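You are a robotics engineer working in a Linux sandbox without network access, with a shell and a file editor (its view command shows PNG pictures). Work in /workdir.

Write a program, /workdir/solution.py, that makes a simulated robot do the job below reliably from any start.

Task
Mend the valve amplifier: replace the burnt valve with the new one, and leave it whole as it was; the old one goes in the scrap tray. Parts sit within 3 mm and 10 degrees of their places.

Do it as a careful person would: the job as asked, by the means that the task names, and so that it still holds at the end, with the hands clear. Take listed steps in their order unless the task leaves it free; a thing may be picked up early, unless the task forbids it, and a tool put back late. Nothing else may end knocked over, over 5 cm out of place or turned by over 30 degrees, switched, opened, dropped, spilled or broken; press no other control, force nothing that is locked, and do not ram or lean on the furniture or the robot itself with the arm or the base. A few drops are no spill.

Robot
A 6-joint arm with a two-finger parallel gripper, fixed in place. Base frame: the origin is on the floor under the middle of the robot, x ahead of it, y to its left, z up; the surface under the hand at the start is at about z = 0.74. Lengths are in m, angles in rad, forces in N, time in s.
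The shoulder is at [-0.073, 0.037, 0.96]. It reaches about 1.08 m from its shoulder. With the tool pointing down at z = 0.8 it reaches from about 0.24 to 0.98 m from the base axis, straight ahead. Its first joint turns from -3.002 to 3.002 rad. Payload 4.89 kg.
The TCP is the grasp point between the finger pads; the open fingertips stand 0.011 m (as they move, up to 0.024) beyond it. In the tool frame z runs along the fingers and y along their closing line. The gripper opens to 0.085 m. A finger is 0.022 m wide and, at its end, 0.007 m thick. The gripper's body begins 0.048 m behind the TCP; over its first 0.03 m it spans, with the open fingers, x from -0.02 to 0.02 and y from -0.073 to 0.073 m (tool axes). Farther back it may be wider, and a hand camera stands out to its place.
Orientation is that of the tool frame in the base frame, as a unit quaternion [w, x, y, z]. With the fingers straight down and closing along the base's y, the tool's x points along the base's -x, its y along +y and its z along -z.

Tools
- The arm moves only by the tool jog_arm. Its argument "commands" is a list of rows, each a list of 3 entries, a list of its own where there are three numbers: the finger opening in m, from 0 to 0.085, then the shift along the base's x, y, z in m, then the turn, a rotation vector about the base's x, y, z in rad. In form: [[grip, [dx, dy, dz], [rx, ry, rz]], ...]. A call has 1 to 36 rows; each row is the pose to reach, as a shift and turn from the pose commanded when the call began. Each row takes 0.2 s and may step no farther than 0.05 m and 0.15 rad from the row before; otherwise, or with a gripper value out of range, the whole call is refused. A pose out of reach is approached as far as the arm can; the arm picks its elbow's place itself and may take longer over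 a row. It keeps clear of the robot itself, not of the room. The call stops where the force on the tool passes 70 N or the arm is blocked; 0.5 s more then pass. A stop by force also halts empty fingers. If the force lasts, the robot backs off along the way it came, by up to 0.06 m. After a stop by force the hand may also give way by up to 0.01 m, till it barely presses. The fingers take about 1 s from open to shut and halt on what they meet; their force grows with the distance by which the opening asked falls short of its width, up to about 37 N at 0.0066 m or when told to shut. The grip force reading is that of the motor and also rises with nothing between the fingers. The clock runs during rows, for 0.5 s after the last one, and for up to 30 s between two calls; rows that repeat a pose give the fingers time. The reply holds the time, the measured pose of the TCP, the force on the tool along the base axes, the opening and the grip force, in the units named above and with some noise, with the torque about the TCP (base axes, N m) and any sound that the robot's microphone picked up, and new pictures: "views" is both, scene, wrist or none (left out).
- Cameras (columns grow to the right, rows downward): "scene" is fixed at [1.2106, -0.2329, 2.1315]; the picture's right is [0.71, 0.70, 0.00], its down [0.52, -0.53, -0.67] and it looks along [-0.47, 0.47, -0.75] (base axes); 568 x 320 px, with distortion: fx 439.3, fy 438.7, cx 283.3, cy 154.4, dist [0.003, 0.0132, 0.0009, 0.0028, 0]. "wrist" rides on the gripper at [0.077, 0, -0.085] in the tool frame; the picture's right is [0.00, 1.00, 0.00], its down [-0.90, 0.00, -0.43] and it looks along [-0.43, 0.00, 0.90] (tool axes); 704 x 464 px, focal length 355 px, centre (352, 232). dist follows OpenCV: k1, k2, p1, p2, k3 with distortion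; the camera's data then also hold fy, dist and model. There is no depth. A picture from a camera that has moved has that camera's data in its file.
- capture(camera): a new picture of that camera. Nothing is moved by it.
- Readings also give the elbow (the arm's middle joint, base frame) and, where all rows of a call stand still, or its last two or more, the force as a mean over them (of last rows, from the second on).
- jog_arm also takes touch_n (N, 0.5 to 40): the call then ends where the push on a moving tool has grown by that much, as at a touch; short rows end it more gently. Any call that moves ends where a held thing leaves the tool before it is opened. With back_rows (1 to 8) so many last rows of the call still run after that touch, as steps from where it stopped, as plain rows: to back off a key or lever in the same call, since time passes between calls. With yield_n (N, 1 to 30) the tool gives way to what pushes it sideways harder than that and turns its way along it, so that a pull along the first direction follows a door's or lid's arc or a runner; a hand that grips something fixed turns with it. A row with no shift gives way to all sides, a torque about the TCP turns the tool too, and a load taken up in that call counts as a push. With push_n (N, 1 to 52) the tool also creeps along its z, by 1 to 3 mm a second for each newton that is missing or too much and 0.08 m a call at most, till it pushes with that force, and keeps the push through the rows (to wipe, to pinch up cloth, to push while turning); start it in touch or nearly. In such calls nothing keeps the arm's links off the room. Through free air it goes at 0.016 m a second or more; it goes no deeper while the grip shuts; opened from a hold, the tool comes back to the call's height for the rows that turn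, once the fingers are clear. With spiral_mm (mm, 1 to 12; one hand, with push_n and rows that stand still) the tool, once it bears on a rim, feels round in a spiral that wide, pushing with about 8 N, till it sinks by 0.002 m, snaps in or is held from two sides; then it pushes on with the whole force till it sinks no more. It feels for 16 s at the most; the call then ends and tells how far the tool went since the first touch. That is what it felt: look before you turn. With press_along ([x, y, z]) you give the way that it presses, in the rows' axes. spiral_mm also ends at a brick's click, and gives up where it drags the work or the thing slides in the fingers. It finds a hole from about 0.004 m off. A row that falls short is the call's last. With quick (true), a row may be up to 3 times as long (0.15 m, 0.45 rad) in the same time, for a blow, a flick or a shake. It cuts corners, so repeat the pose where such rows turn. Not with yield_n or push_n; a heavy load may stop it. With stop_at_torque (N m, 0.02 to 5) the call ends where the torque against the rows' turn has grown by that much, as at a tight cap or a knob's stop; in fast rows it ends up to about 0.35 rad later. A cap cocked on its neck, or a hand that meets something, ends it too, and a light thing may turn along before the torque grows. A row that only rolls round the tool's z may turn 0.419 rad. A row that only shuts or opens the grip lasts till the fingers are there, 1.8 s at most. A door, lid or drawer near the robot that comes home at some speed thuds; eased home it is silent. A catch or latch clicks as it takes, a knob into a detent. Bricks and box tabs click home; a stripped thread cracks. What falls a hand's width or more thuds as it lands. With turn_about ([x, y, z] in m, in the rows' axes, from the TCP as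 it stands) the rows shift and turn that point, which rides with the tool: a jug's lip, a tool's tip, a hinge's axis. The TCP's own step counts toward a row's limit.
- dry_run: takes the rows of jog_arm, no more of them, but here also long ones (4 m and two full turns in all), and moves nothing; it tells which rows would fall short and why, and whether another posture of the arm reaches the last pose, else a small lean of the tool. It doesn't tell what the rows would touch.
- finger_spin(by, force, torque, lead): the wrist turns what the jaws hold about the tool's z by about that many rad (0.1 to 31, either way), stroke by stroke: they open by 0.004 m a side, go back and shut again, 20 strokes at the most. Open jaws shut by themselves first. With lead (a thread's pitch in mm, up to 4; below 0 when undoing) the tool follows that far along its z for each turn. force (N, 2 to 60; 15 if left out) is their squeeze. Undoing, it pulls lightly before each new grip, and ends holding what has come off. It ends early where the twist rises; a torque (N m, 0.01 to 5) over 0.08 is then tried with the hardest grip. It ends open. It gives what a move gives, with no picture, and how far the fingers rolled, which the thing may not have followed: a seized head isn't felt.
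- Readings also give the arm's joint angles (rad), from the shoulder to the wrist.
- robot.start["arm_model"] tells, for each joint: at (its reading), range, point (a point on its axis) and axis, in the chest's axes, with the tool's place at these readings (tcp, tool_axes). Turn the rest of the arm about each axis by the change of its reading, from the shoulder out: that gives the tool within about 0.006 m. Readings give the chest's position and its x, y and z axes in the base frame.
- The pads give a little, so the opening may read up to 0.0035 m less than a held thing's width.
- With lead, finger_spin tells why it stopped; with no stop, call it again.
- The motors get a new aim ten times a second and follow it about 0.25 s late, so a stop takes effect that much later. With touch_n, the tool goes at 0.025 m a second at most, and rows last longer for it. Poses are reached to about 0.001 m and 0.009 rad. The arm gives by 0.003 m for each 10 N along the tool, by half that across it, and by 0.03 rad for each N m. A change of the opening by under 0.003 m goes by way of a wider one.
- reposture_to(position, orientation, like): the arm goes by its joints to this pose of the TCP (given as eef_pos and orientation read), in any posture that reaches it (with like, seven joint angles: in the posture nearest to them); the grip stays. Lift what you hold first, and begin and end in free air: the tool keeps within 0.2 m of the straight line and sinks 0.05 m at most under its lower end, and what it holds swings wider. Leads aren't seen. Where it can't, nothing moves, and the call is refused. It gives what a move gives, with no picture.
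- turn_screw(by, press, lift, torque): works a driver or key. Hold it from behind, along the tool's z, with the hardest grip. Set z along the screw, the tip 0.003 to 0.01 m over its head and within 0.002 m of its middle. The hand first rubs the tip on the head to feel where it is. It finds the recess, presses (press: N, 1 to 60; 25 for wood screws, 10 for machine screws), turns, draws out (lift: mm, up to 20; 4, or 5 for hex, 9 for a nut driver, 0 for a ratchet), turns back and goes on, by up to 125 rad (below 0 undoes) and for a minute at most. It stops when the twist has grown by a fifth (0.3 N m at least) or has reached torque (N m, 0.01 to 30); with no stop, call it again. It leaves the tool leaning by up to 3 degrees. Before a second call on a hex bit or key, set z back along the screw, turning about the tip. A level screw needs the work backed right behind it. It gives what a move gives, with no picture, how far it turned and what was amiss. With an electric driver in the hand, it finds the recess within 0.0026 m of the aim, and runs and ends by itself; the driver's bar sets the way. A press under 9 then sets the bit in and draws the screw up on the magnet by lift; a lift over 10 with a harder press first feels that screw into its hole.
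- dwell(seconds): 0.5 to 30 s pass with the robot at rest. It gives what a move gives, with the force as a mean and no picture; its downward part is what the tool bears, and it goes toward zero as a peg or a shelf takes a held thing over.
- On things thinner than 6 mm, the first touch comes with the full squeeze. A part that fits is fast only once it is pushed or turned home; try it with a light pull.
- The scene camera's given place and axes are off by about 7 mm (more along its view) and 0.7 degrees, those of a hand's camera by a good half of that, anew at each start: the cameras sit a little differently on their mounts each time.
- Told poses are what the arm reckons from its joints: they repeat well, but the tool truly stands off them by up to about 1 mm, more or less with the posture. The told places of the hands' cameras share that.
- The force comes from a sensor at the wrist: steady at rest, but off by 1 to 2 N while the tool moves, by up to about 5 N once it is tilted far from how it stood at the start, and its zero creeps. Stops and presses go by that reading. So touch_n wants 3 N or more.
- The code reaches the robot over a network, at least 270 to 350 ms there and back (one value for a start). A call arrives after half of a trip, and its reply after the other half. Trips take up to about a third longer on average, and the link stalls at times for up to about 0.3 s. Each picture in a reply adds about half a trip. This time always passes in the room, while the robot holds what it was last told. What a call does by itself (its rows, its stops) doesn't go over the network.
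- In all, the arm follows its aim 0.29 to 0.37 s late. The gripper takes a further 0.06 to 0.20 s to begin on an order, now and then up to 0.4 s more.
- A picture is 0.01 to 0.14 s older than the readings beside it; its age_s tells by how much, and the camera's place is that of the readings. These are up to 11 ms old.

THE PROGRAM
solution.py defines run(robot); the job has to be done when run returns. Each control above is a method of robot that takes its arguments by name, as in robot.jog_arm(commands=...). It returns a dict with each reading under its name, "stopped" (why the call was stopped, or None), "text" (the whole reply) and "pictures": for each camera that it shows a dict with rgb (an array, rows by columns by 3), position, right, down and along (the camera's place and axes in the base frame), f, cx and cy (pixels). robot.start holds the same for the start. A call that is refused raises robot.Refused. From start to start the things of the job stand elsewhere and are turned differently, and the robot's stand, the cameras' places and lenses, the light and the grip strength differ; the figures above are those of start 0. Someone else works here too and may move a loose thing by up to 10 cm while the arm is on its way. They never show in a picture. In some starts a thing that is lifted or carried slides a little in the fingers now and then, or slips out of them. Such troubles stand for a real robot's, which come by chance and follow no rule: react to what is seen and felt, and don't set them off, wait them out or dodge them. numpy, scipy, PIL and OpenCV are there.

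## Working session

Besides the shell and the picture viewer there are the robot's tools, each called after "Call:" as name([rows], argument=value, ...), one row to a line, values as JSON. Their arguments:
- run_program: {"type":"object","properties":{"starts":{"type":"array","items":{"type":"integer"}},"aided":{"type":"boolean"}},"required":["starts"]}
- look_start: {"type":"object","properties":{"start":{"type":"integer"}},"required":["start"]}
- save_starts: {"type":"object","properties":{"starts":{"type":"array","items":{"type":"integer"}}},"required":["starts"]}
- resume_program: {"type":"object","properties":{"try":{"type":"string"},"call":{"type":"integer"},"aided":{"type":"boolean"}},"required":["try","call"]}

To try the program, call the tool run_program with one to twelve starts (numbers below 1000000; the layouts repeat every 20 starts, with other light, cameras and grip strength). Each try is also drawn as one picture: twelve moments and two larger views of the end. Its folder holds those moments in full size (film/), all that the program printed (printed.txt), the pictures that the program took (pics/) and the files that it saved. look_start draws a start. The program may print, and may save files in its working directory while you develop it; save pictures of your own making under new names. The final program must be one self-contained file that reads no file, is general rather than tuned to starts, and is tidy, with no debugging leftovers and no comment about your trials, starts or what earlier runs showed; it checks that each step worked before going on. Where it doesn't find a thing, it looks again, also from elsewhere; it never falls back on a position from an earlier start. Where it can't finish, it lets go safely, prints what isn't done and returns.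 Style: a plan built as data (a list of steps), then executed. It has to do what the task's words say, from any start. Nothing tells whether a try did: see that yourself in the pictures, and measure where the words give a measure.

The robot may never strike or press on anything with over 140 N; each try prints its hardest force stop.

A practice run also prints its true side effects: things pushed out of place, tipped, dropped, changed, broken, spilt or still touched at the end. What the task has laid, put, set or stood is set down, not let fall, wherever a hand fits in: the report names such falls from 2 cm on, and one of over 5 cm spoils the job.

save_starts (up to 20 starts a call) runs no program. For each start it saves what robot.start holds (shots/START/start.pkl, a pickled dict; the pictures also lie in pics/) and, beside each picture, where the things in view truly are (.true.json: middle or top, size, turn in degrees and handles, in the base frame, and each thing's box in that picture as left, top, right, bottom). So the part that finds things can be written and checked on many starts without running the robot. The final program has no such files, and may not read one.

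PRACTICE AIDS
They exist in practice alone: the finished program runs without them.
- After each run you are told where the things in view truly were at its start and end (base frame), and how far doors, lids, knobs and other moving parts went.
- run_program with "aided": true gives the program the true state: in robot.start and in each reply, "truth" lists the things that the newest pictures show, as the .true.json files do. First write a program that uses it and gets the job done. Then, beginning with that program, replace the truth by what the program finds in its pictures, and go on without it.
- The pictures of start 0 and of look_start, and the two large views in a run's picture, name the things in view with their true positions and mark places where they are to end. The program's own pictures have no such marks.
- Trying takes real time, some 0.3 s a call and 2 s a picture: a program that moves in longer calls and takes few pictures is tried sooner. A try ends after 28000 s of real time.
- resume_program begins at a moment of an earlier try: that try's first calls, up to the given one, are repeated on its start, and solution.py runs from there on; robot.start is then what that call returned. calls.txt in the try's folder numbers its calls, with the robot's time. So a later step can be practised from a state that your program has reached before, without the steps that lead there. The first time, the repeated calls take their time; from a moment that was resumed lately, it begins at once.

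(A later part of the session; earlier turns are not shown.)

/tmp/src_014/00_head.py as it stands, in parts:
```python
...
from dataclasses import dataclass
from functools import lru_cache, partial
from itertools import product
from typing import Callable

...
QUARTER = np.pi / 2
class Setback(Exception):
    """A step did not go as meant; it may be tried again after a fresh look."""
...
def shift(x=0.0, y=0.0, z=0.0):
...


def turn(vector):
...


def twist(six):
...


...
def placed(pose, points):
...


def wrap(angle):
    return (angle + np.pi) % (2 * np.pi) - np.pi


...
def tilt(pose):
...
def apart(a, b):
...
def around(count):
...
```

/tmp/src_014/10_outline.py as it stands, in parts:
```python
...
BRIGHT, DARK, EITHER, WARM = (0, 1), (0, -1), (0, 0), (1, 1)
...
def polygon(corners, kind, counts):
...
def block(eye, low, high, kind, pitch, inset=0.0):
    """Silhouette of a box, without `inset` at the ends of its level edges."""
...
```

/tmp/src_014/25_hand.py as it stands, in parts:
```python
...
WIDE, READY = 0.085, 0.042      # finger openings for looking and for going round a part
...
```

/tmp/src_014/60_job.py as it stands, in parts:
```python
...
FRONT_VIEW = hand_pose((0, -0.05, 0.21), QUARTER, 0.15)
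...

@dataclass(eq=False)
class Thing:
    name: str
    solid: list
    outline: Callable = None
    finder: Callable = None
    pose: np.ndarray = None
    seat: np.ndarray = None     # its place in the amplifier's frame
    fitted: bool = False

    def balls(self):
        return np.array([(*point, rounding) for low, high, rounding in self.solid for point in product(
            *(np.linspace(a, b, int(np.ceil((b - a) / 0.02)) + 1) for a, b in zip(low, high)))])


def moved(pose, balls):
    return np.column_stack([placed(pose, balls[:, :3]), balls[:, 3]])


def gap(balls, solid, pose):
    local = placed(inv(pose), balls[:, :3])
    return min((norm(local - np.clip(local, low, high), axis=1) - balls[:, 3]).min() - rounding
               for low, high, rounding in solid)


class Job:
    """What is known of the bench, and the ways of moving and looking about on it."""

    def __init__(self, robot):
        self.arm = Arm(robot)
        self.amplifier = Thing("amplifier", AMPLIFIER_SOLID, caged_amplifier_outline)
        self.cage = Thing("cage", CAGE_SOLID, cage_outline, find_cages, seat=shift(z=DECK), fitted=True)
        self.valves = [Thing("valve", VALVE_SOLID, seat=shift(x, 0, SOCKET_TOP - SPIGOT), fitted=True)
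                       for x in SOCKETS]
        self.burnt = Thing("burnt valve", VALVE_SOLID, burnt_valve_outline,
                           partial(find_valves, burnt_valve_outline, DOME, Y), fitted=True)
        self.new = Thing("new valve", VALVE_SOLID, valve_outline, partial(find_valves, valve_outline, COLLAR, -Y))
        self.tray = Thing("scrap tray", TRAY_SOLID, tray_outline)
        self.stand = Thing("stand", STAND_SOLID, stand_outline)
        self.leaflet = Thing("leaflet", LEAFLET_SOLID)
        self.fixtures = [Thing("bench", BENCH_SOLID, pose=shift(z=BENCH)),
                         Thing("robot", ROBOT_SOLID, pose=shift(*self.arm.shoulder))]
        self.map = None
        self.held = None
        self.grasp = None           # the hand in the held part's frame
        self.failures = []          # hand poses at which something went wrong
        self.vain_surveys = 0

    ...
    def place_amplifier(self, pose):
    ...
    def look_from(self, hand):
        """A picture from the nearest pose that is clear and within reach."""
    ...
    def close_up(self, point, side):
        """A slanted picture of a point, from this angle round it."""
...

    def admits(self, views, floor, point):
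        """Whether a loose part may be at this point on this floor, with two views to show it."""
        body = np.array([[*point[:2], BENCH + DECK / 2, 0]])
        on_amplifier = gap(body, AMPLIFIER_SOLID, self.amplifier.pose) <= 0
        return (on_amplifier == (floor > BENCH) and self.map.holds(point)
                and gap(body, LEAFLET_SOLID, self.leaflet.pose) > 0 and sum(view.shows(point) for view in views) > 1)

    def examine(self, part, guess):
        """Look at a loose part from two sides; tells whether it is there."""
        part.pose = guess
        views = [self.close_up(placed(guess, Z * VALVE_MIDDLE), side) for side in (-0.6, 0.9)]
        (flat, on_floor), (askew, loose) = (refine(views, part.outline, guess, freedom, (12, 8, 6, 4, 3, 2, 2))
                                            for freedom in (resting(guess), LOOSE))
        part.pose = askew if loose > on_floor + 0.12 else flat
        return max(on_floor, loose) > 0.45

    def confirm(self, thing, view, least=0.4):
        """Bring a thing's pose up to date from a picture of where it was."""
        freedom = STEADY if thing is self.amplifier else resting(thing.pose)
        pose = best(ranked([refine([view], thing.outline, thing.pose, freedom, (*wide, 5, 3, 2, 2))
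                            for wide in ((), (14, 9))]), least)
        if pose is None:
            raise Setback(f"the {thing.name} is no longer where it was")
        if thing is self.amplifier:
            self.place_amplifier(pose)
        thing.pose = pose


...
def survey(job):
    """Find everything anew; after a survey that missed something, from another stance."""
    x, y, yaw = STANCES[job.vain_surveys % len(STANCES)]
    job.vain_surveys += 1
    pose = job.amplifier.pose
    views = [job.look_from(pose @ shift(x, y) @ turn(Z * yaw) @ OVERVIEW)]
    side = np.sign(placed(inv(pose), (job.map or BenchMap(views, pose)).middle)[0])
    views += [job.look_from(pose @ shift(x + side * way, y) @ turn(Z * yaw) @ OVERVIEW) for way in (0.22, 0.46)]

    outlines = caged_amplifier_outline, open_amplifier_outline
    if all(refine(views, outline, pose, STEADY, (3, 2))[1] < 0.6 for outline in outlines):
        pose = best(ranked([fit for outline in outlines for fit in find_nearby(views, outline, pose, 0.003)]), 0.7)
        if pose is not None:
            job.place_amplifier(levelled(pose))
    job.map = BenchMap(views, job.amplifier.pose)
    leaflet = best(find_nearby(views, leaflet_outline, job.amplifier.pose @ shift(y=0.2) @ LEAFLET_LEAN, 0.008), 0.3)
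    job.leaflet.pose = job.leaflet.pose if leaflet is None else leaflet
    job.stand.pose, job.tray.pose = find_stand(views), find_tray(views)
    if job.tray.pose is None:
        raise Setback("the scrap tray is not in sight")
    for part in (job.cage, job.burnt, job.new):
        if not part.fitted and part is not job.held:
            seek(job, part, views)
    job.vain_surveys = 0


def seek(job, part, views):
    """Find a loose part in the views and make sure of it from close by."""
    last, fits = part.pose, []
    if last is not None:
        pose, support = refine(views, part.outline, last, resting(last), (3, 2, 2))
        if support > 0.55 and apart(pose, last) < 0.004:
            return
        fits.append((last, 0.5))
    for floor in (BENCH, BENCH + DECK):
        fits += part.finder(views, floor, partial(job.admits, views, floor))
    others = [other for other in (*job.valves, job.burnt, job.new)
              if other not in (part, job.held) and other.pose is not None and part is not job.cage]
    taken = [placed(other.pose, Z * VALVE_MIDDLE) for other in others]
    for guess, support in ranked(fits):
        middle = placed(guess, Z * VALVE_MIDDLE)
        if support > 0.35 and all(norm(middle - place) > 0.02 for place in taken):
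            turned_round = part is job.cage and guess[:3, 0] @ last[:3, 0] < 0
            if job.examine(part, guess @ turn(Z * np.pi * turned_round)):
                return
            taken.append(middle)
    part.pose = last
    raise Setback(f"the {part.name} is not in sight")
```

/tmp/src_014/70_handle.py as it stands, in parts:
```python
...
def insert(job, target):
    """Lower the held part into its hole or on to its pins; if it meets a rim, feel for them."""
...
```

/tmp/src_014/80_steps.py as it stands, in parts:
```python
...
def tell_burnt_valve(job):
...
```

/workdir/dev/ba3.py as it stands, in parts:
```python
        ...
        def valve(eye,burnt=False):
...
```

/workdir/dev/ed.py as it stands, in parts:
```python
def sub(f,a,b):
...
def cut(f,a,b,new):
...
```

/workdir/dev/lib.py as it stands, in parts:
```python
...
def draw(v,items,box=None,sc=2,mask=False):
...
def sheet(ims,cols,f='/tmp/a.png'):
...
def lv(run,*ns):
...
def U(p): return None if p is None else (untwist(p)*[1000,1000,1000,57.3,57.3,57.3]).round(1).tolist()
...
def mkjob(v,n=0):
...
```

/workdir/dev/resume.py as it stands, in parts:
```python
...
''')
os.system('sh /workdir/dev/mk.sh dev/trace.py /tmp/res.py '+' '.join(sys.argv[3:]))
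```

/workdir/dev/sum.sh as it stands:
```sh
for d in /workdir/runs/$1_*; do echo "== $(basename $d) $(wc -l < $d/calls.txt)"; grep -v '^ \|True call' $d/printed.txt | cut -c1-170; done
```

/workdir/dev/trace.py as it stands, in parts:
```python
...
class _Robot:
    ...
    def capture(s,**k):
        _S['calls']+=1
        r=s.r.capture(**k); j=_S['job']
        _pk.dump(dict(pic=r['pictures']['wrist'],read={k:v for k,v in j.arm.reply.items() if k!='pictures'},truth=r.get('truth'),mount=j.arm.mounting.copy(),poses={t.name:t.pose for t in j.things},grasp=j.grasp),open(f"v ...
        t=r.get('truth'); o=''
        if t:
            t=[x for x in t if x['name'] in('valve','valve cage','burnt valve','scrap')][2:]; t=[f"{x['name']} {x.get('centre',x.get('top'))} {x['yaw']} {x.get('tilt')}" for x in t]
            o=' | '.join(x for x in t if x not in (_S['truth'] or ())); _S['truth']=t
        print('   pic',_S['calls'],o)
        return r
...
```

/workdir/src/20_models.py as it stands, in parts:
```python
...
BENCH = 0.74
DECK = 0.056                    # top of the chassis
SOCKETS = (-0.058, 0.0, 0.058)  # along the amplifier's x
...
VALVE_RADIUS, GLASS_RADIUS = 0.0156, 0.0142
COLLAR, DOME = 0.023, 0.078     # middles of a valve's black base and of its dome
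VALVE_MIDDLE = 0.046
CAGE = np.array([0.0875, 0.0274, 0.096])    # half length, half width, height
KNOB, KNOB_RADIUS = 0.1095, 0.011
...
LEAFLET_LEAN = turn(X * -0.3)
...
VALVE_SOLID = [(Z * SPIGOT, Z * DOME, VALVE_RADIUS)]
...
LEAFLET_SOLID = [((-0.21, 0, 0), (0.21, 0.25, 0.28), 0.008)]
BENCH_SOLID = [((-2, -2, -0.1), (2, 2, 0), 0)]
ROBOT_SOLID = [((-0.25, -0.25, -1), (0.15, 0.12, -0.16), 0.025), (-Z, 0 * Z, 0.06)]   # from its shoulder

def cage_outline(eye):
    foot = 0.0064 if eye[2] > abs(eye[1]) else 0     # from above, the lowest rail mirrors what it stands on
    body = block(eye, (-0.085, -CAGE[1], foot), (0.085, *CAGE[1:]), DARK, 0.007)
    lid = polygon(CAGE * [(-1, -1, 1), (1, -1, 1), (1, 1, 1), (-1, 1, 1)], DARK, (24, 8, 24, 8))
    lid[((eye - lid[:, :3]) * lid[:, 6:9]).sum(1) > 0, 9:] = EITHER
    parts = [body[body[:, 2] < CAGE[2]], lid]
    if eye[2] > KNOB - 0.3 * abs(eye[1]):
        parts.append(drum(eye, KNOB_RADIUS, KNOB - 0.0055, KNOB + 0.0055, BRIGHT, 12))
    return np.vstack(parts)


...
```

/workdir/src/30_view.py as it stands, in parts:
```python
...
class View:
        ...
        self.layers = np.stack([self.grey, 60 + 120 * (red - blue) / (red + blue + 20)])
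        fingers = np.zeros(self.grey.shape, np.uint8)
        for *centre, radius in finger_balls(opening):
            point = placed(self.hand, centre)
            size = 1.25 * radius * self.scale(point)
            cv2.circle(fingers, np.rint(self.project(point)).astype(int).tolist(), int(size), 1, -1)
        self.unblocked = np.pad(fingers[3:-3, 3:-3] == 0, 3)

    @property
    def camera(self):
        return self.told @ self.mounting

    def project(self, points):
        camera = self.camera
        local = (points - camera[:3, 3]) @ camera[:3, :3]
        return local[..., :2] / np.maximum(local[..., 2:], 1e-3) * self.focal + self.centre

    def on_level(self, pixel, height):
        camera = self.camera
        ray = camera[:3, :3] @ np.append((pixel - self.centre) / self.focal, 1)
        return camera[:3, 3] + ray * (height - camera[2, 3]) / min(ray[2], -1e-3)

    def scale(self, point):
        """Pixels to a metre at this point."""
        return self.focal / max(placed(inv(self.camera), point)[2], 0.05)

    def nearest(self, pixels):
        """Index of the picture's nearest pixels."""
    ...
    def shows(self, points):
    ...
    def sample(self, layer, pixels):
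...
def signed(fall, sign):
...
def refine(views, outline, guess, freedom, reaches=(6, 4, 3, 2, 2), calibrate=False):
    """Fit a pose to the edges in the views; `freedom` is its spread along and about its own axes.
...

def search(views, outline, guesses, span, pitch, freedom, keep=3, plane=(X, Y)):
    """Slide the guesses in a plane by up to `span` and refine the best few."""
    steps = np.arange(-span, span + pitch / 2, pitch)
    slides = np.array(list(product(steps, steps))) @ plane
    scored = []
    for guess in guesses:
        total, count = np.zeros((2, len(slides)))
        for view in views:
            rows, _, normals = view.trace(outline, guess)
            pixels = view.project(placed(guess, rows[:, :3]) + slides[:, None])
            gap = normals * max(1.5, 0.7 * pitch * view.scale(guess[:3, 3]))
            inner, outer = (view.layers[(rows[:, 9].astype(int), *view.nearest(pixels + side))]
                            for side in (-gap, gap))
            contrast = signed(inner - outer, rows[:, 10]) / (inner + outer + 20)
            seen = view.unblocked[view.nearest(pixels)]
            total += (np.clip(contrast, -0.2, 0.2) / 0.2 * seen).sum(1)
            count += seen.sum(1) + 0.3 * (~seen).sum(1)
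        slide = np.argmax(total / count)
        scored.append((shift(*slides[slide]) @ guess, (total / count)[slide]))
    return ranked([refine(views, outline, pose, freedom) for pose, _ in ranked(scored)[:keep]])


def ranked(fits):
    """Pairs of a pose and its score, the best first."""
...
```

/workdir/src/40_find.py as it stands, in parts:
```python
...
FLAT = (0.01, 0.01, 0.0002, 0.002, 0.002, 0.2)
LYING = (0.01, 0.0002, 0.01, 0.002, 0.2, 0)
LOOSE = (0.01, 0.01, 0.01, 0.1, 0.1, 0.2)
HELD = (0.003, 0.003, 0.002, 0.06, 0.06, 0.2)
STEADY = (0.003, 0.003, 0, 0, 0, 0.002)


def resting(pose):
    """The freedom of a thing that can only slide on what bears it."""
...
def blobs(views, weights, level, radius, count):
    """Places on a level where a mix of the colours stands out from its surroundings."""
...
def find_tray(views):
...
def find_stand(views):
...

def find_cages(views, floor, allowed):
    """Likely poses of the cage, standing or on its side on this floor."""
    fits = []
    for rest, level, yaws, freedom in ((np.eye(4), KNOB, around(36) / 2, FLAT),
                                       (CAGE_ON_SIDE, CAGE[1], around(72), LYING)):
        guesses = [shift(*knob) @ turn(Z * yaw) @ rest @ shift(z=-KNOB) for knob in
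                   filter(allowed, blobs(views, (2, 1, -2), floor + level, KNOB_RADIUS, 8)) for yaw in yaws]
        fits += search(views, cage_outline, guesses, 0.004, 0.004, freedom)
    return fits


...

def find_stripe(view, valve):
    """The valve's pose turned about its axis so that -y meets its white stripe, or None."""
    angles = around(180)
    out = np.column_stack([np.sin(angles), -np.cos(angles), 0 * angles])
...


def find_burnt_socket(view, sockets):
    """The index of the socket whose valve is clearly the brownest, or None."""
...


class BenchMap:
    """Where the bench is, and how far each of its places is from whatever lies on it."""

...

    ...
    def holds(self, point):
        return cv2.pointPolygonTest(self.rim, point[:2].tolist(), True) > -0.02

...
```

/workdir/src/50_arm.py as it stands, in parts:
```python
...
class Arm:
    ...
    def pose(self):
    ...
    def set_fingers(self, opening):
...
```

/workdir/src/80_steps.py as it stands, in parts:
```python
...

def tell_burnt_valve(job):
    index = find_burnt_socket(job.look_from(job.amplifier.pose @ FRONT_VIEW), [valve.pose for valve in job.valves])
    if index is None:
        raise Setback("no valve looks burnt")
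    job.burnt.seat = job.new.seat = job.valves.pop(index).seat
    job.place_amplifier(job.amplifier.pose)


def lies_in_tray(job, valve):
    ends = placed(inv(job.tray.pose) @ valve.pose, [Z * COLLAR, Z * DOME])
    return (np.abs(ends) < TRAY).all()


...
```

```bash
cd /workdir && python3 - <<'E'
import sys; sys.path.insert(0,'/workdir/dev')
from ed import *
f='src/00_head.py'
sub(f,'from functools import lru_cache, partial\nfrom itertools import product\n','from functools import lru_cache\nfrom itertools import combinations, product, takewhile\n')

f='src/30_view.py'
cut(f,'            gap = normals * max','            seen = view.unblocked','''            across = normals * max(1.5, 0.7 * pitch * view.scale(guess[:3, 3]))
            along = across[:, ::-1] * (1, -1)
            inner, outer, ahead, behind = (view.layers[(rows[:, 9].astype(int), *view.nearest(pixels + side))]
                                           for side in (-across, across, along, -along))
            contrast = (signed(inner - outer, rows[:, 10]) - np.abs(ahead - behind)) / (inner + outer + 20)
''')
sub(f,'np.clip(contrast, -0.2, 0.2) / 0.2 * seen','np.clip(contrast, -0.1, 0.15) * seen')

f='src/40_find.py'
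cut(f,'def find_cages(','def find_stripe(','''@dataclass
class Mark:
    """A round patch on a part's axis in which a mix of the colours stands out."""
    height: float
    radius: float
    weights: tuple
    count: int          # how many of the most striking patches in a picture are tried


def attitudes(lean, step, round_part):
    """Turns, about `step` apart, that leave a part leaning by this angle."""
    yaws = around(max(1, round(2 * np.pi * np.sin(lean) / step)))
    spins = [0] if round_part else np.arange(0, np.pi, step)
    return [turn(Z * yaw) @ turn(X * -lean) @ turn(Z * spin) for yaw in yaws for spin in spins]


def find_on_bench(views, part, allowed):
    """Likely poses of a part that stands on the bench or lies on its side there."""
    mark, fits = part.mark, []
    step, span, pitch = (0.2, 0.008, 0.002) if part.round else (0.09, 0.004, 0.004)
    for turns, level, reach, freedom in ((attitudes(0, step, part.round), mark.height, 2.25 * span, FLAT),
                                         (attitudes(QUARTER + 0.03 * part.round, step, True), part.girth, span, LYING)):
        places = filter(allowed, blobs(views, mark.weights, BENCH + level, mark.radius, mark.count))
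        guesses = [shift(*place) @ attitude @ shift(z=-mark.height) for place in places for attitude in turns]
        fits += search(views, part.outline, guesses, reach, pitch, freedom, keep=8)
    return fits


def crossings(views, mark):
    """Points at which two views' rays through likely marks meet."""
    eyes = [view.camera[:3, 3] for view in views]
    seen = [blobs([view], mark.weights, BENCH + DECK, mark.radius, mark.count) for view in views]
    points = []
    for (eye, places), (other_eye, other_places) in combinations(zip(eyes, seen), 2):
        for place, other in product(places, other_places):
            rays = np.column_stack([place - eye, other_eye - other])
            ahead, back = (rays * np.linalg.lstsq(rays, other_eye - eye, rcond=None)[0]).T
            point = (eye + ahead + other_eye - back) / 2
            if norm(eye + ahead - point) < 0.004 and all(norm(point - known) > 0.008 for known in points):
                points.append(point)
    return [point for point in points if BENCH < point[2] < BENCH + 0.27]


def find_anywhere(views, part, allowed):
    """Likely poses of a part that may rest or lean on anything."""
    turns = [attitude for lean in np.arange(0, 2.3, 0.2) for attitude in attitudes(lean, 0.2, part.round)]
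    guesses = [shift(*point) @ attitude @ shift(z=-part.mark.height)
               for point in filter(allowed, crossings(views, part.mark)) for attitude in turns]
    balls = part.balls()
    guesses = [guess for guess in guesses if (moved(guess, balls) @ (0, 0, 1, -1)).min() > BENCH - 0.015]
    fits = search(views, part.outline, guesses, 0.006, 0.003 if part.round else 0.006, LOOSE, keep=40)
    return [refine(views, part.outline, pose, LOOSE) for pose, _ in fits]


''')

f='src/00_head.py'
sub(f,'def wrap(angle)','''def moved(pose, balls):
    """Like placed(), for rows of a centre and a radius."""
    return np.column_stack([placed(pose, balls[:, :3]), balls[:, 3]])


def wrap(angle)''')
f='src/60_job.py'
cut(f,'def moved(','def gap(','')
sub(f,'    finder: Callable = None\n','    mark: Mark = None\n')
sub(f,'''    def balls(self):''','''    @property
    def round(self):
        return self.solid is VALVE_SOLID

    @property
    def girth(self):
        """The height of its axis when it lies on its side."""
        return VALVE_RADIUS if self.round else CAGE[1]

    def balls(self):''')
sub(f,'cage_outline, find_cages, seat=shift(z=DECK), fitted=True)','cage_outline, Mark(KNOB, KNOB_RADIUS, (2, 1, -2), 8),\n                          seat=shift(z=DECK), fitted=True)')
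cut(f,'        self.burnt = Thing','        self.tray =','''        self.burnt = Thing("burnt valve", VALVE_SOLID, burnt_valve_outline, Mark(DOME, VALVE_RADIUS, Y, 30), fitted=True)
        self.new = Thing("new valve", VALVE_SOLID, valve_outline, Mark(COLLAR, VALVE_RADIUS, -Y, 30))
''')
cut(f,'    def admits(','    def examine(','''    def over_bench(self, point):
        """Whether a loose part may be at this point."""
        below = np.array([[*point[:2], BENCH + DECK / 2, 0]])
        return self.map.holds(point) and gap(below, LEAFLET_SOLID, self.leaflet.pose) > 0

''')
E
cat > /tmp/ev2.py <<'E'
exec(open('/workdir/dev/lib.py').read())
import re
from multiprocessing import Pool
def one(a):
    run,ns,name,both=a
    vs=lv(run,*ns); job=mkjob(vs[0]); job.map=BenchMap(vs,job.amplifier.pose); part=getattr(job,name)
    if ns[0]<25: job.leaflet.pose=job.amplifier.pose@shift(y=0.14)@LEAFLET_LEAN
    t=[x for x in vs[0].D['truth'] if x['name']=={'new':'valve','burnt':'burnt valve','cage':'valve cage'}[name]][-1]
    ok=lambda p: job.over_bench(p) and sum(v.shows(p) for v in vs)>1
    o=f'{run} {name} '
    for fn in (find_on_bench,find_anywhere)[:1+both]:
        t0=time.process_time(); fits=ranked(fn(vs,part,ok)); mid=Z*(0.058 if name=='cage' else 0.046)
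        others=[x['centre'] for x in vs[0].D['truth'] if x['name'] in('valve','burnt valve') and x is not t]
        d=[(norm(placed(p,mid)-t['centre']),s) for p,s in fits if name=='cage' or min(norm(placed(p,mid)-c) for c in others)>0.02]
        o+=f"| T {max([(round(float(s),2),round(e*1000)) for e,s in d if e<0.012],default=None)} F {max([s for e,s in d if e>0.02],default=0):.2f} {time.process_time()-t0:.0f}s "
    tr=find_tray(vs); st=find_stand(vs); T={x['name']:x for x in vs[0].D['truth']}
    return o+str([None if p is None else round(1000*norm(p[:2,3]-T[k]['centre'][:2])) for p,k in((tr,'scrap tray'),(st,'valve stand')) if k in T])
J=[('014_start100',(120,122,124),'cage',1),('014_start118',(60,62,64),'burnt',1),('014_start118',(75,77,79),'burnt',1),('014_start118',(145,147,149),'new',1),('014_start118',(145,147,149),'burnt',1)]
if len(sys.argv)>1:
  for run in sorted(glob.glob('runs/01[24]_*')):
    txt=open(run+'/printed.txt').read(); i=txt.index('STEP find the amp'); J.append((run[5:],[int(x) for x in re.findall(r'pic (\d+)',txt[i:])[:3]],'new',0))
for r in Pool().imap(one,J): print(r)
E
nproc; OMP_NUM_THREADS=1 python3 /tmp/ev2.py all
```

```text
2
014_start100 cage | T (0.44, 2) F 0.40 4s | T None F 0.29 20s [1, 3]
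014_start118 burnt | T None F 0.32 4s | T (0.71, 1) F 0.61 37s [2, 1]
014_start118 burnt | T None F 0.35 5s | T (0.71, 1) F 0.65 38s [2, 1]
014_start118 new | T None F 0.37 7s | T None F 0.42 23s [1, 1]
014_start118 burnt | T (0.62, 3) F 0.50 5s | T (0.61, 1) F 0.52 32s [1, 1]
012_start1 new | T (0.5, 3) F 0.34 7s [1, 1]
012_start11 new | T (0.55, 1) F 0.31 6s [0, 1]
012_start13 new | T (0.52, 1) F 0.31 7s [2, 2]
012_start15 new | T (0.61, 2) F 0.43 6s [2, 1]
012_start17 new | T (0.59, 1) F 0.31 7s [2, 1]
012_start2 new | T (0.52, 0) F 0.31 5s [3, 1]
012_start5 new | T (0.54, 2) F 0.31 5s [3, 1]
012_start8 new | T (0.6, 3) F 0.31 6s [4, 2]
014_start100 new | T (0.52, 2) F 0.31 5s [1, 2]
014_start101 new | T (0.48, 3) F 0.30 6s [2, 1]
014_start103 new | T (0.6, 1) F 0.37 5s [1, 1]
014_start106 new | T (0.57, 1) F 0.32 6s [4, 2]
014_start107 new | T (0.53, 4) F 0.34 5s [5, 2]
014_start109 new | T (0.54, 2) F 0.34 5s [4, 1]
014_start110 new | T (0.57, 2) F 0.31 5s [2, 3]
014_start112 new | T (0.52, 0) F 0.34 5s [3, 1]
014_start114 new | T (0.6, 0) F 0.31 5s [2, 0]
014_start116 new | T (0.63, 1) F 0.31 5s [2, 0]
014_start118 new | T (0.6, 1) F 0.30 4s [1, 1]
014_start119 new | T (0.56, 1) F 0.33 4s [2, 1]
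```

```bash
cd /workdir && cat > /tmp/u.py <<'E'
exec(open('/workdir/dev/lib.py').read())
vs=lv('014_start118',145,147,149); job=mkjob(vs[0]); part=job.new
mid=np.array([0.268,0.441,0.771])
print([((p-mid)*1000).round() for p in crossings(vs,part.mark) if norm(p-mid)<0.08], len(crossings(vs,part.mark)))
turns=[a for lean in np.arange(1.8,2.3,0.1) for a in attitudes(lean,0.1,True)]
f=search(vs,valve_outline,[shift(*mid)@a@shift(z=-0.046) for a in turns],0.004,0.002,LOOSE); p=f[0][0]; print(U(p),f[0][1],(placed(p,Z*COLLAR)-mid)*1000)
ims=[]
for v in vs:
    for q in blobs([v],part.mark.weights,BENCH+DECK,part.mark.radius,30): cv2.circle(v.raw,np.rint(v.project(q)).astype(int).tolist(),1,(255,0,255),-1)
    ims.append(draw(v,[(valve_outline,p)],box=60,sc=4))
vs=lv('014_start100',120,122,124); part=job.cage
p=shift(0.0953,0.4717,0.7678)@turn(Z*0.03)@turn(X*QUARTER); p,s=refine(vs,cage_outline,p,LYING); print(s)
for v in vs:
    for q in blobs([v],part.mark.weights,BENCH+DECK,part.mark.radius,8): cv2.circle(v.raw,np.rint(v.project(q)).astype(int).tolist(),1,(255,0,255),-1)
    ims.append(draw(v,[(cage_outline,p)],box=96,sc=2.5))
sheet(ims,3)
E
python3 /tmp/u.py
```

```text
[array([ -7.,  46., -12.]), array([-10.,  18., -30.]), array([ -4.,  18., -14.]), array([-12.,  17.,   0.])] 51
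[258.8, 476.3, 793.2, -19.1, 149.8, -80.5] 0.5089605734767025 [-3.7042 16.8609  9.6457]
0.4516971279373368
```

View /tmp/a.png

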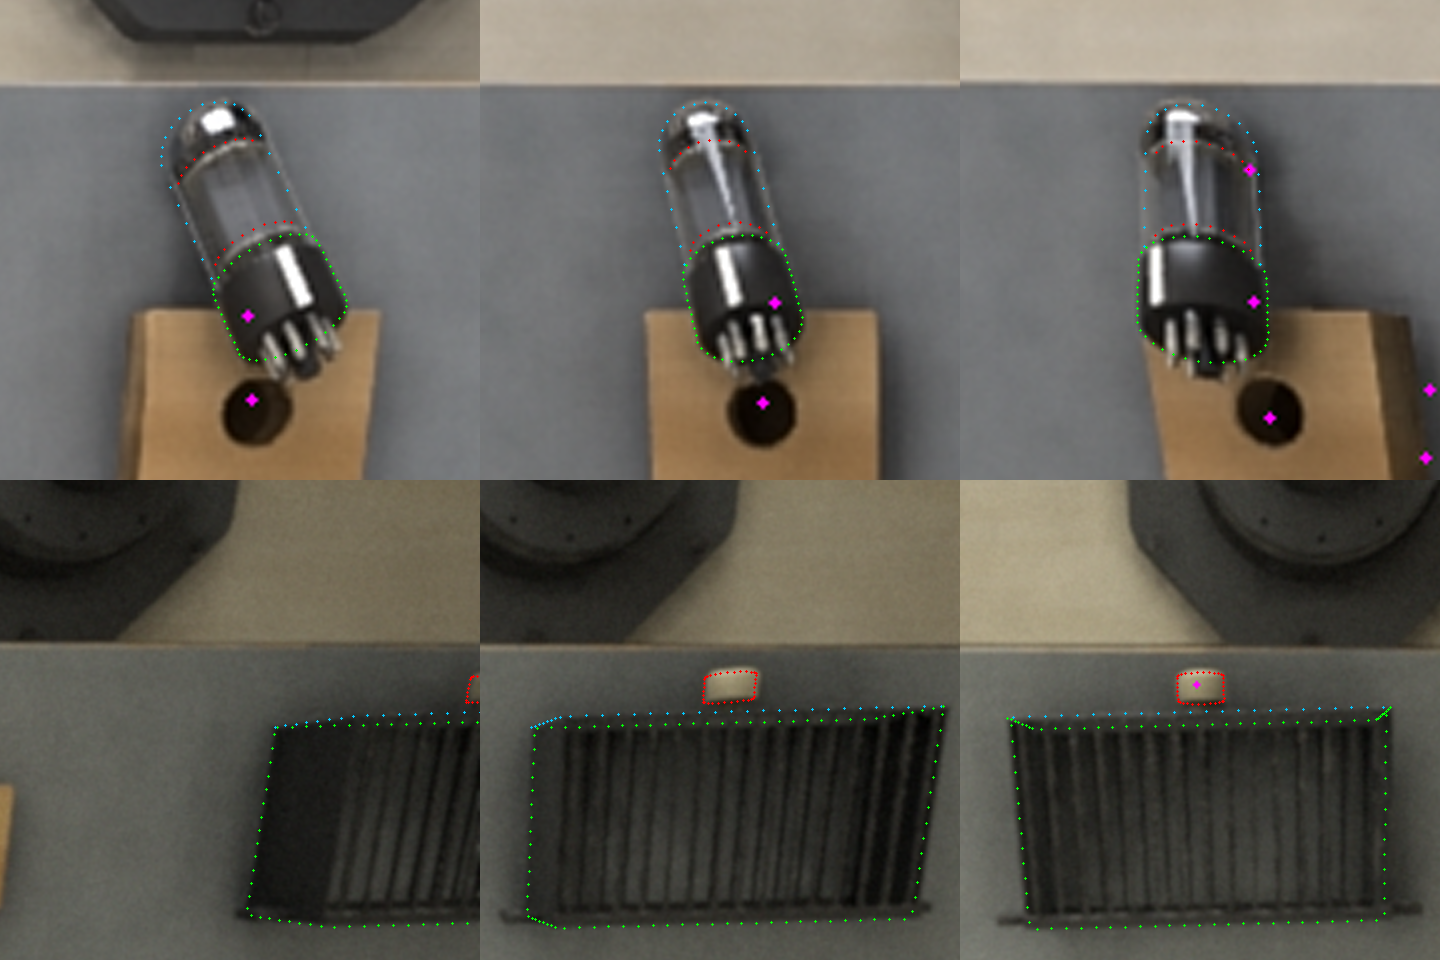

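```bash
cd /workdir && python3 - <<'E'
import sys; sys.path.insert(0,'/workdir/dev')
from ed import *
f='src/20_models.py'
cut(f,'def cage_outline','    if eye[2] > KNOB','''def cage_outline(eye):
    """At a grazing angle the lid and the lowest rail mirror the bench and show no edge against it."""
    from_above = eye[2] - CAGE[2] > 0.6 * abs(eye[1])
    body = block(eye, (-0.085, -CAGE[1], 0.0064 * from_above), (0.085, *CAGE[1:]), DARK, 0.007)
    lid = polygon(CAGE * [(-1, -1, 1), (1, -1, 1), (1, 1, 1), (-1, 1, 1)], DARK, (24, 8, 24, 8))
    near = ((eye - lid[:, :3]) * lid[:, 6:9]).sum(1) > 0
    lid[near, 9:] = EITHER
    parts = [body[body[:, 2] < CAGE[2]], lid[near | from_above]]
''')
f='src/30_view.py'
sub(f,'keep=3, plane=(X, Y)):\n    """Slide the guesses in a plane by up to','keep=3, axes=(X, Y)):\n    """Slide the guesses along the axes by up to')
sub(f,'product(steps, steps))) @ plane','product(steps, repeat=len(axes)))) @ axes')
f='src/40_find.py'
cut(f,'@dataclass\nclass Mark','def attitudes','''@dataclass
class Mark:
    """A round patch on a part's axis in which a mix of the colours stands out."""
    height: float
    radius: float
    weights: tuple

    def places(self, views, level):
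        return blobs(views, self.weights, level, self.radius, 30)


''')
cut(f,'def find_on_bench','def find_stripe(','''def guesses_at(part, places, turns, admits):
    """The poses that are possible for a part with its mark at one of the places."""
    balls = part.balls()
    poses = [shift(*place) @ attitude @ shift(z=-part.mark.height)
             for place in places if admits(np.array([[*place, part.mark.radius]])) for attitude in turns]
    return [pose for pose in poses if admits(moved(pose, balls))]


def find_on_bench(views, part, admits):
    """Likely poses of a part that stands on the bench or lies on its side there."""
    step, pitch = (0.2, 0.002) if part.round else (0.09, 0.006)
    standing, lying = attitudes(0, step, part.round), attitudes(QUARTER + 0.03 * part.round, step, True)
    fits = []
    for turns, level, span, freedom in ((standing, part.mark.height, 0.018, FLAT), (lying, part.girth, 0.012, LYING)):
        guesses = guesses_at(part, part.mark.places(views, BENCH + level), turns, admits)
        fits += search(views, part.outline, guesses, span, pitch, freedom, 8)
    return fits


def crossings(views, mark):
    """Points at which two views' rays through likely marks meet."""
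    sightings = [(view.camera[:3, 3], mark.places([view], BENCH + DECK)) for view in views]
    points = []
    for (eye, places), (other_eye, other_places) in combinations(sightings, 2):
        for place, other in product(places, other_places):
            rays = np.column_stack([place - eye, other_eye - other])
            ahead, back = (rays * np.linalg.lstsq(rays, other_eye - eye, rcond=None)[0]).T
            point = (eye + ahead + other_eye - back) / 2
            if norm(eye + ahead - point) < mark.radius / 4 and all(norm(point - known) > 0.012 for known in points):
                points.append(point)
    return points


def find_anywhere(views, part, admits):
    """Likely poses of a part that may rest or lean on anything."""
    turns = [attitude for lean in np.arange(0, 2.3, 0.2) for attitude in attitudes(lean, 0.2, part.round)]
    guesses = guesses_at(part, crossings(views, part.mark), turns, admits)
    span, pitch = (0.010, 0.004) if part.round else (0.004, 0.008)
    fits = search(views, part.outline, guesses, span, pitch, LOOSE, 40, (X, Y, Z))
    return [refine(views, part.outline, pose, LOOSE) for pose, _ in fits]


''')
cut(f,'def find_burnt_socket','class BenchMap','''def warmth(view, valve):
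    """How brown the glass of a valve at this pose looks."""
    glass = list(product((-0.005, 0.005), (-0.005, 0.005), np.linspace(0.042, 0.058, 5)))
    return np.median(view.sample(1, view.project(placed(valve, glass))))


''')
f='src/60_job.py'
sub(f,', (2, 1, -2), 8)',', (2, 1, -2))'); sub(f,', Y, 30)',', Y)'); sub(f,', -Y, 30)',', -Y)')
cut(f,'def gap(','class Job','''def gap(balls, solid, pose):
    """The least distance between the balls and a solid; below zero where they overlap."""
    local = placed(inv(pose), balls[:, :3])
    least = np.inf
    for low, high, rounding in solid:
        beyond = np.maximum(low - local, local - high)
        distance = norm(np.maximum(beyond, 0), axis=1) + np.minimum(beyond.max(1), 0)
        least = min(least, (distance - balls[:, 3]).min() - rounding)
    return least


''')
cut(f,'    def over_bench(','    def confirm(','''    def admits(self, views, part, balls):
        """Whether these balls of a loose part are over the bench, in two views, and not deep in something else."""
        middle = balls[:, :3].mean(0)
        others = [thing for thing in self.things if thing.pose is not None
                  and thing not in (part, self.held, self.cage) and (part.round or not thing.round)]
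        return (self.map.holds(middle) and sum(view.shows(middle) for view in views) > 1
                and all(gap(balls, thing.solid, thing.pose) > -0.015 for thing in others))

    def mistaken(self, views, part, pose):
        """Whether the colour at this pose is that of the other kind of valve."""
        brown = np.mean([warmth(view, pose) for view in views]) > self.brown
        return part.round and brown != (part is self.burnt)

    def examine(self, part, guess):
        """Look at a loose part from two sides; tells whether it is there."""
        part.pose = guess
        views = [self.close_up(placed(guess, Z * VALVE_MIDDLE), side) for side in (-0.6, 0.9)]
        (flat, on_floor), (askew, loose) = (refine(views, part.outline, guess, freedom, (12, 8, 6, 4, 3, 2, 2))
                                            for freedom in (resting(guess), LOOSE))
        part.pose = askew if loose > on_floor + 0.12 else flat
        return max(on_floor, loose) > 0.45 and not self.mistaken(views, part, part.pose)

''')
sub(f,'        self.map = None\n','        self.map = None\n        self.brown = np.inf         # the warmth from which a valve counts as burnt\n')
sub('src/40_find.py','return cv2.pointPolygonTest(self.rim, point[:2].tolist(), True) > -0.02','return point[2] < BENCH + 0.27 and cv2.pointPolygonTest(self.rim, point[:2].tolist(), True) > -0.02')
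sub('src/00_head.py','import lru_cache\n','import lru_cache, partial\n')
f='src/80_steps.py'
cut(f,'def tell_burnt_valve','def lies_in_tray','''def tell_burnt_valve(job):
    view = job.look_from(job.amplifier.pose @ FRONT_VIEW)
    warmths = [warmth(view, valve.pose) for valve in job.valves]
    if max(warmths) < np.median(warmths) + 10:
        raise Setback("no valve looks burnt")
    job.brown = (max(warmths) + np.median(warmths)) / 2
    job.burnt.seat = job.new.seat = job.valves.pop(np.argmax(warmths)).seat
    job.place_amplifier(job.amplifier.pose)


''')
E
sed -i 's/    ok=lambda p: .*/    ok=partial(job.admits,vs,part)\n    if ns[0]>45: job.valves.pop()/; s/if name==.cage. or min(norm(placed(p,mid)-c) for c in others)>0.02/if ok(moved(p,part.balls()))/' /tmp/ev2.py
OMP_NUM_THREADS=1 python3 /tmp/ev2.py all
cat > /tmp/u.py <<'E'
exec(open('/workdir/dev/lib.py').read())
import re
for run in sorted(glob.glob('runs/01[24]_*')):
    txt=open(run+'/printed.txt').read(); run=run[5:]
    g=lambda k,n: lv(run,*[int(x) for x in re.findall(r'pic (\d+)',txt[txt.index(k):])[n]])
    v,=g('> tell_burnt',slice(0,1)); A=v.poses['amplifier']; w=[warmth(v,A@shift(x,0,0.046)) for x in SOCKETS]
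    vs=g('> check_scrap',slice(0,2)); b=[warmth(u,vs[0].poses['burnt valve']) for u in vs]
    vs=g('> survey',slice(3,5)); n=[warmth(u,vs[0].poses['new valve']) for u in vs]
    print(run,np.round(w),np.round(b),np.round(n))
E
python3 /tmp/u.py
```

```text
014_start100 cage | T (0.58, 1) F 0.29 12s | T (0.71, 3) F 0.47 358s [1, 3]
014_start118 burnt | T None F 0.32 2s | T (0.78, 1) F 0.53 72s [2, 1]
014_start118 burnt | T None F 0.30 2s | T (0.71, 1) F 0.51 87s [2, 1]
014_start118 new | T None F 0.37 3s | T None F 0.43 47s [1, 1]
014_start118 burnt | T (0.46, 3) F 0.50 2s | T (0.56, 11) F 0.64 71s [1, 1]
012_start1 new | T (0.51, 3) F 0.32 5s [1, 1]
012_start11 new | T (0.55, 1) F 0.32 5s [0, 1]
012_start13 new | T (0.52, 1) F 0.28 6s [2, 2]
012_start15 new | T (0.61, 2) F 0.42 5s [2, 1]
012_start17 new | T (0.59, 1) F 0.31 5s [2, 1]
012_start2 new | T (0.52, 0) F 0.31 3s [3, 1]
012_start5 new | T (0.54, 2) F 0.29 5s [3, 1]
012_start8 new | T (0.6, 3) F 0.31 5s [4, 2]
014_start100 new | T (0.52, 2) F 0.31 4s [1, 2]
014_start101 new | T (0.48, 3) F 0.30 6s [2, 1]
014_start103 new | T (0.6, 1) F 0.31 4s [1, 1]
014_start106 new | T (0.57, 1) F 0.32 6s [4, 2]
014_start107 new | T (0.53, 4) F 0.34 5s [5, 2]
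014_start109 new | T (0.54, 2) F 0.34 5s [4, 1]
014_start110 new | T (0.57, 2) F 0.30 6s [2, 3]
014_start112 new | T (0.52, 0) F 0.32 5s [3, 1]
014_start114 new | T (0.6, 0) F 0.30 5s [2, 0]
014_start116 new | T (0.63, 1) F 0.29 6s [2, 0]
014_start118 new | T (0.6, 1) F 0.30 5s [1, 1]
014_start119 new | T (0.56, 1) F 0.33 4s [2, 1]
012_start1 [57. 56. 95.] [92. 97.] [59. 59.]
012_start11 [59. 60. 88.] [84. 83.] [65. 66.]
012_start13 [55. 55. 87.] [84. 86.] [56. 57.]
012_start15 [62. 62. 90.] [84. 92.] [66. 66.]
012_start17 [61. 61. 94.] [86. 95.] [64. 63.]
012_start2 [ 65.  65. 101.] [ 92. 102.] [70. 67.]
012_start5 [58. 58. 93.] [92. 88.] [63. 63.]
012_start8 [61. 62. 91.] [87. 91.] [63. 62.]
014_start100 [63. 63. 96.] [82. 96.] [68. 69.]
014_start101 [61. 61. 92.] [84. 94.] [63. 63.]
014_start103 [62. 64. 99.] [ 98. 100.] [67. 64.]
014_start106 [65. 66. 95.] [91. 99.] [69. 69.]
014_start107 [65. 64. 99.] [ 99. 101.] [70. 68.]
014_start109 [66. 66. 97.] [ 86. 100.] [70. 71.]
014_start110 [60. 60. 92.] [89. 94.] [64. 61.]
014_start112 [65. 66. 94.] [84. 96.] [70. 67.]
014_start114 [60. 60. 90.] [86. 92.] [63. 63.]
014_start116 [64. 64. 95.] [93. 92.] [65. 68.]
014_start118 [58. 58. 88.] [86. 92.] [60. 63.]
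014_start119 [ 63.  62. 100.] [88. 97.] [66. 66.]
```

```bash
cd /workdir && cat > /tmp/u.py <<'E'
exec(open('/workdir/dev/lib.py').read())
vs=lv('014_start118',145,147,149); job=mkjob(vs[0]); part=job.new; job.map=BenchMap(vs,job.amplifier.pose); job.valves.pop()
mid=np.array([0.268,0.441,0.771]); ok=partial(job.admits,vs,part)
p=twist(np.array([258.8, 476.3, 793.2, -19.1, 149.8, -80.5])/[1000,1000,1000,57.3,57.3,57.3]); print(ok(moved(p,part.balls())),tilt(p))
C=[c for c in crossings(vs,part.mark) if ok(np.array([[*c,0.0156]]))]; print([((c-mid)*1000).round().tolist() for c in C])
_r=ranked
def ranked(f):
    r=_r(f)
    print(len(r),[(i,round(float(s),3),round(1000*norm(placed(q,Z*.046)-mid)),round(57*np.arccos(q[:3,2]@p[:3,2]))) for i,(q,s) in enumerate(r) if i<6 or (norm(placed(q,Z*.046)-mid)<0.008 and q[:3,2]@p[:3,2]>0.97)][:12])
    return r
find_anywhere(vs,part,ok)
print([x for x in vs[0].D['truth'] if x['name']=='valve'][-1])
E
OMP_NUM_THREADS=1 python3 /tmp/u.py
```

```text
True 2.1508817801835374
[[432.0, -3.0, -164.0], [362.0, 11.0, -2.0], [89.0, 45.0, 239.0], [383.0, 71.0, -30.0], [196.0, 243.0, 196.0], [204.0, 307.0, 114.0], [242.0, 15.0, 96.0], [248.0, 13.0, 68.0], [254.0, 11.0, 36.0], [233.0, 19.0, 137.0], [263.0, 8.0, -3.0], [332.0, 8.0, -12.0], [308.0, 14.0, 56.0], [398.0, -5.0, -197.0], [-292.0, 104.0, -30.0], [299.0, 11.0, 28.0], [311.0, 8.0, -12.0], [281.0, 16.0, 86.0], [-10.0, 18.0, -30.0], [254.0, 58.0, -3.0], [210.0, 215.0, 119.0], [164.0, 122.0, 68.0], [164.0, 110.0, 120.0], [199.0, 122.0, 68.0], [279.0, 188.0, -233.0], [56.0, 191.0, 137.0], [128.0, 174.0, 178.0], [273.0, 62.0, 90.0], [351.0, 75.0, -179.0], [134.0, 166.0, 215.0], [-4.0, 18.0, -14.0], [82.0, 364.0, 94.0], [371.0, 419.0, -317.0], [-98.0, 402.0, -283.0], [32.0, 225.0, 72.0], [-74.0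, 228.0, 225.0], [-9.0, 286.0, 180.0], [-12.0, 17.0, 0.0], [-191.0, 228.0, 65.0], [-133.0, 147.0, 221.0], [5.0, 146.0, 135.0]]
6940 [(0, 0.049, 437, 117), (1, 0.048, 402, 91), (2, 0.048, 259, 130), (3, 0.046, 429, 124), (4, 0.046, 443, 106), (5, 0.045, 451, 100), (237, 0.026, 8, 9), (885, 0.017, 2, 12)]
40 [(0, 0.43, 432, 152), (1, 0.43, 432, 150), (2, 0.42, 274, 122), (3, 0.391, 269, 122), (4, 0.374, 42, 177), (5, 0.37, 42, 174)]
{'name': 'valve', 'centre': [0.268, 0.441, 0.771], 'size': [0.032, 0.032, 0.092], 'yaw': -162.0, 'tilt': 120, 'foot_top_z': [0.733, 0.808]}
```

```bash
cd /workdir && python3 - <<'E'
import sys; sys.path.insert(0,'/workdir/dev')
from ed import *
sub('src/20_models.py','(-2, -2, -0.1)','(-2, -2, -2)')
f='src/40_find.py'
cut(f,'def guesses_at','def crossings','''def likely_places(part, places, footing):
    """The places at which the part's mark is neither inside something nor high in the air."""
    return [place for place in places if -SLACK < footing(np.array([[*place, part.mark.radius]])) < 0.12]


def guesses_at(part, places, turns, footing):
    """The poses, with the mark at one of the places, in which something bears the part."""
    balls = part.balls()
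    poses = [shift(*place) @ attitude @ shift(z=-part.mark.height) for place in places for attitude in turns]
    return [pose for pose in poses if abs(footing(moved(pose, balls))) < SLACK]


def find_on_bench(views, part, footing):
    """Likely poses of a part that stands on the bench or lies on its side there."""
    step, pitch = (0.2, 0.002) if part.round else (0.09, 0.006)
    standing, lying = attitudes(0, step, part.round), attitudes(QUARTER + 0.03 * part.round, step, True)
    fits = []
    for turns, level, span, freedom in ((standing, part.mark.height, 0.018, FLAT), (lying, part.girth, 0.012, LYING)):
        places = likely_places(part, part.mark.places(views, BENCH + level), footing)
        fits += search(views, part.outline, guesses_at(part, places, turns, footing), span, pitch, freedom, 8)
    return fits


''')
cut(f,'def find_anywhere','def find_stripe','''def find_anywhere(views, part, footing, near):
    """Likely poses of a part that may rest or lean on anything near this point."""
    count, span, pitch, keep = (30, 0.010, 0.004, 5) if part.round else (10, 0.004, 0.008, 15)
    turns = [attitude for lean in np.arange(0, 2.3, 0.2) for attitude in attitudes(lean, 0.2, part.round)]
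    places = likely_places(part, crossings(views, part.mark), footing)
    fits = []
    for place in sorted(places, key=lambda point: norm(point - near))[:count]:
        guesses = guesses_at(part, [place], turns, footing)
        fits += search(views, part.outline, guesses, span, pitch, LOOSE, keep, (X, Y, Z))
    return [refine(views, part.outline, pose, LOOSE) for pose, _ in ranked(fits)[:40]]


''')
sub(f,'return point[2] < BENCH + 0.27 and cv2','return cv2')
sub(f,'STEADY = (0.003, 0.003, 0, 0, 0, 0.002)\n','STEADY = (0.003, 0.003, 0, 0, 0, 0.002)\nSLACK = 0.016                   # how far a guess may float over, or sink into, what bears it\n')
f='src/60_job.py'
cut(f,'    def admits(','    def mistaken(','''    def footing(self, views, part, balls):
        """How far these balls of a loose part are from everything else; infinite off the bench or out of sight."""
        middle = balls[:, :3].mean(0)
        if not self.map.holds(middle) or sum(view.shows(middle) for view in views) < 2:
            return np.inf
        return min(gap(balls, thing.solid, thing.pose) for thing in self.things
                   if thing.pose is not None and thing not in (part, self.held))

''')
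cut(f,'def seek(',None,'''def sightings(job, part, views):
    """Poses at which the views seem to show a loose part, the likeliest first."""
    footing = partial(job.footing, views, part)
    near = placed(job.amplifier.pose if part.pose is None else part.pose, Z * part.mark.height)
    fits = ranked(find_on_bench(views, part, footing))
    yield from (pose for pose, support in fits if support > 0.45)
    fits = ranked(fits + find_anywhere(views, part, footing, near))
    yield from (pose for pose, support in fits if support > 0.36 and abs(footing(moved(pose, part.balls()))) < SLACK)


def seek(job, part, views):
    """Find a loose part in the views and make sure of it from close by."""
    last, tried = part.pose, []
    if last is not None:
        pose, support = refine(views, part.outline, last, resting(last), (3, 2, 2))
        if support > 0.5 and apart(pose, last) < 0.004:
            return
    for guess in chain(sightings(job, part, views), [] if last is None else [last]):
        if job.mistaken(views, part, guess) or any(apart(guess, other) < 0.006 for other in tried):
            continue
        turned_round = part is job.cage and guess[:3, 0] @ last[:3, 0] < 0
        if job.examine(part, guess @ turn(Z * np.pi * turned_round)):
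            return
        tried.append(guess)
    raise Setback(f"the {part.name} is not in sight")


''')
cut(f,'    def mistaken(','    def confirm(','''    def mistaken(self, views, part, pose):
        """Whether the views show the colour of the other kind of valve at this pose."""
        warmths = [warmth(view, pose) for view in views if view.shows(placed(pose, Z * VALVE_MIDDLE))]
        return part.round and bool(warmths) and (np.mean(warmths) > self.brown) != (part is self.burnt)

    def examine(self, part, guess):
        """Look at a loose part from two sides; tells whether it is there."""
        views = [self.close_up(placed(guess, Z * VALVE_MIDDLE), side) for side in (-0.6, 0.9)]
        (flat, on_floor), (askew, loose) = (refine(views, part.outline, guess, freedom, (12, 8, 6, 4, 3, 2, 2))
                                            for freedom in (resting(guess), LOOSE))
        pose = askew if loose > on_floor + 0.12 else flat
        if max(on_floor, loose) < 0.45 or self.mistaken(views, part, pose):
            return False
        part.pose = pose
        return True

''')
sub(f,'''    pose = job.amplifier.pose
    views = [job.look_from(pose @ shift(x, y)''','''    pose = job.amplifier.pose
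    job.arm.set_fingers(0 if job.held else WIDE)
    views = [job.look_from(pose @ shift(x, y)''')
sub('src/00_head.py','import combinations,','import chain, combinations,')
E
sed -i 's/job.admits/job.footing/; s/if ok(moved(p,part.balls()))/if abs(ok(moved(p,part.balls())))<SLACK and not job.mistaken(vs,part,p)/; s/fits=ranked(fn(vs,part,ok))/fits=ranked(fn(vs,part,ok,*[part.pose[:3,3]] if fn is find_anywhere else []))/; s/    if ns\[0\]>45: job.valves.pop()/    job.tray.pose=find_tray(vs)\n    if ns[0]>45: job.valves.pop(); job.brown=75/' /tmp/ev2.py
OMP_NUM_THREADS=1 python3 /tmp/ev2.py; sed -i 's/np.clip(contrast, -0.1, 0.15)/np.clip(contrast, -0.04, 0.07)/' src/30_view.py;  OMP_NUM_THREADS=1 python3 /tmp/ev2.py
```

```text
014_start100 cage | T (0.58, 1) F 0.29 14s | T (0.71, 3) F 0.43 38s [1, 3]
014_start118 burnt | T None F 0.00 2s | T None F 0.00 17s [2, 1]
014_start118 burnt | T None F 0.00 2s | T None F 0.00 21s [2, 1]
014_start118 new | T None F 0.24 4s | T None F 0.34 20s [1, 1]
014_start118 burnt | T (0.62, 3) F 0.50 2s | T (0.62, 1) F 0.44 19s [1, 1]
014_start100 cage | T (0.58, 1) F 0.22 13s | T (0.71, 3) F 0.43 36s [1, 3]
014_start118 burnt | T None F 0.00 2s | T None F 0.00 15s [2, 1]
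014_start118 burnt | T None F 0.00 2s | T None F 0.00 20s [2, 1]
014_start118 new | T None F 0.23 4s | T None F 0.34 20s [1, 1]
014_start118 burnt | T (0.62, 3) F 0.50 2s | T (0.62, 1) F 0.45 17s [1, 1]
```

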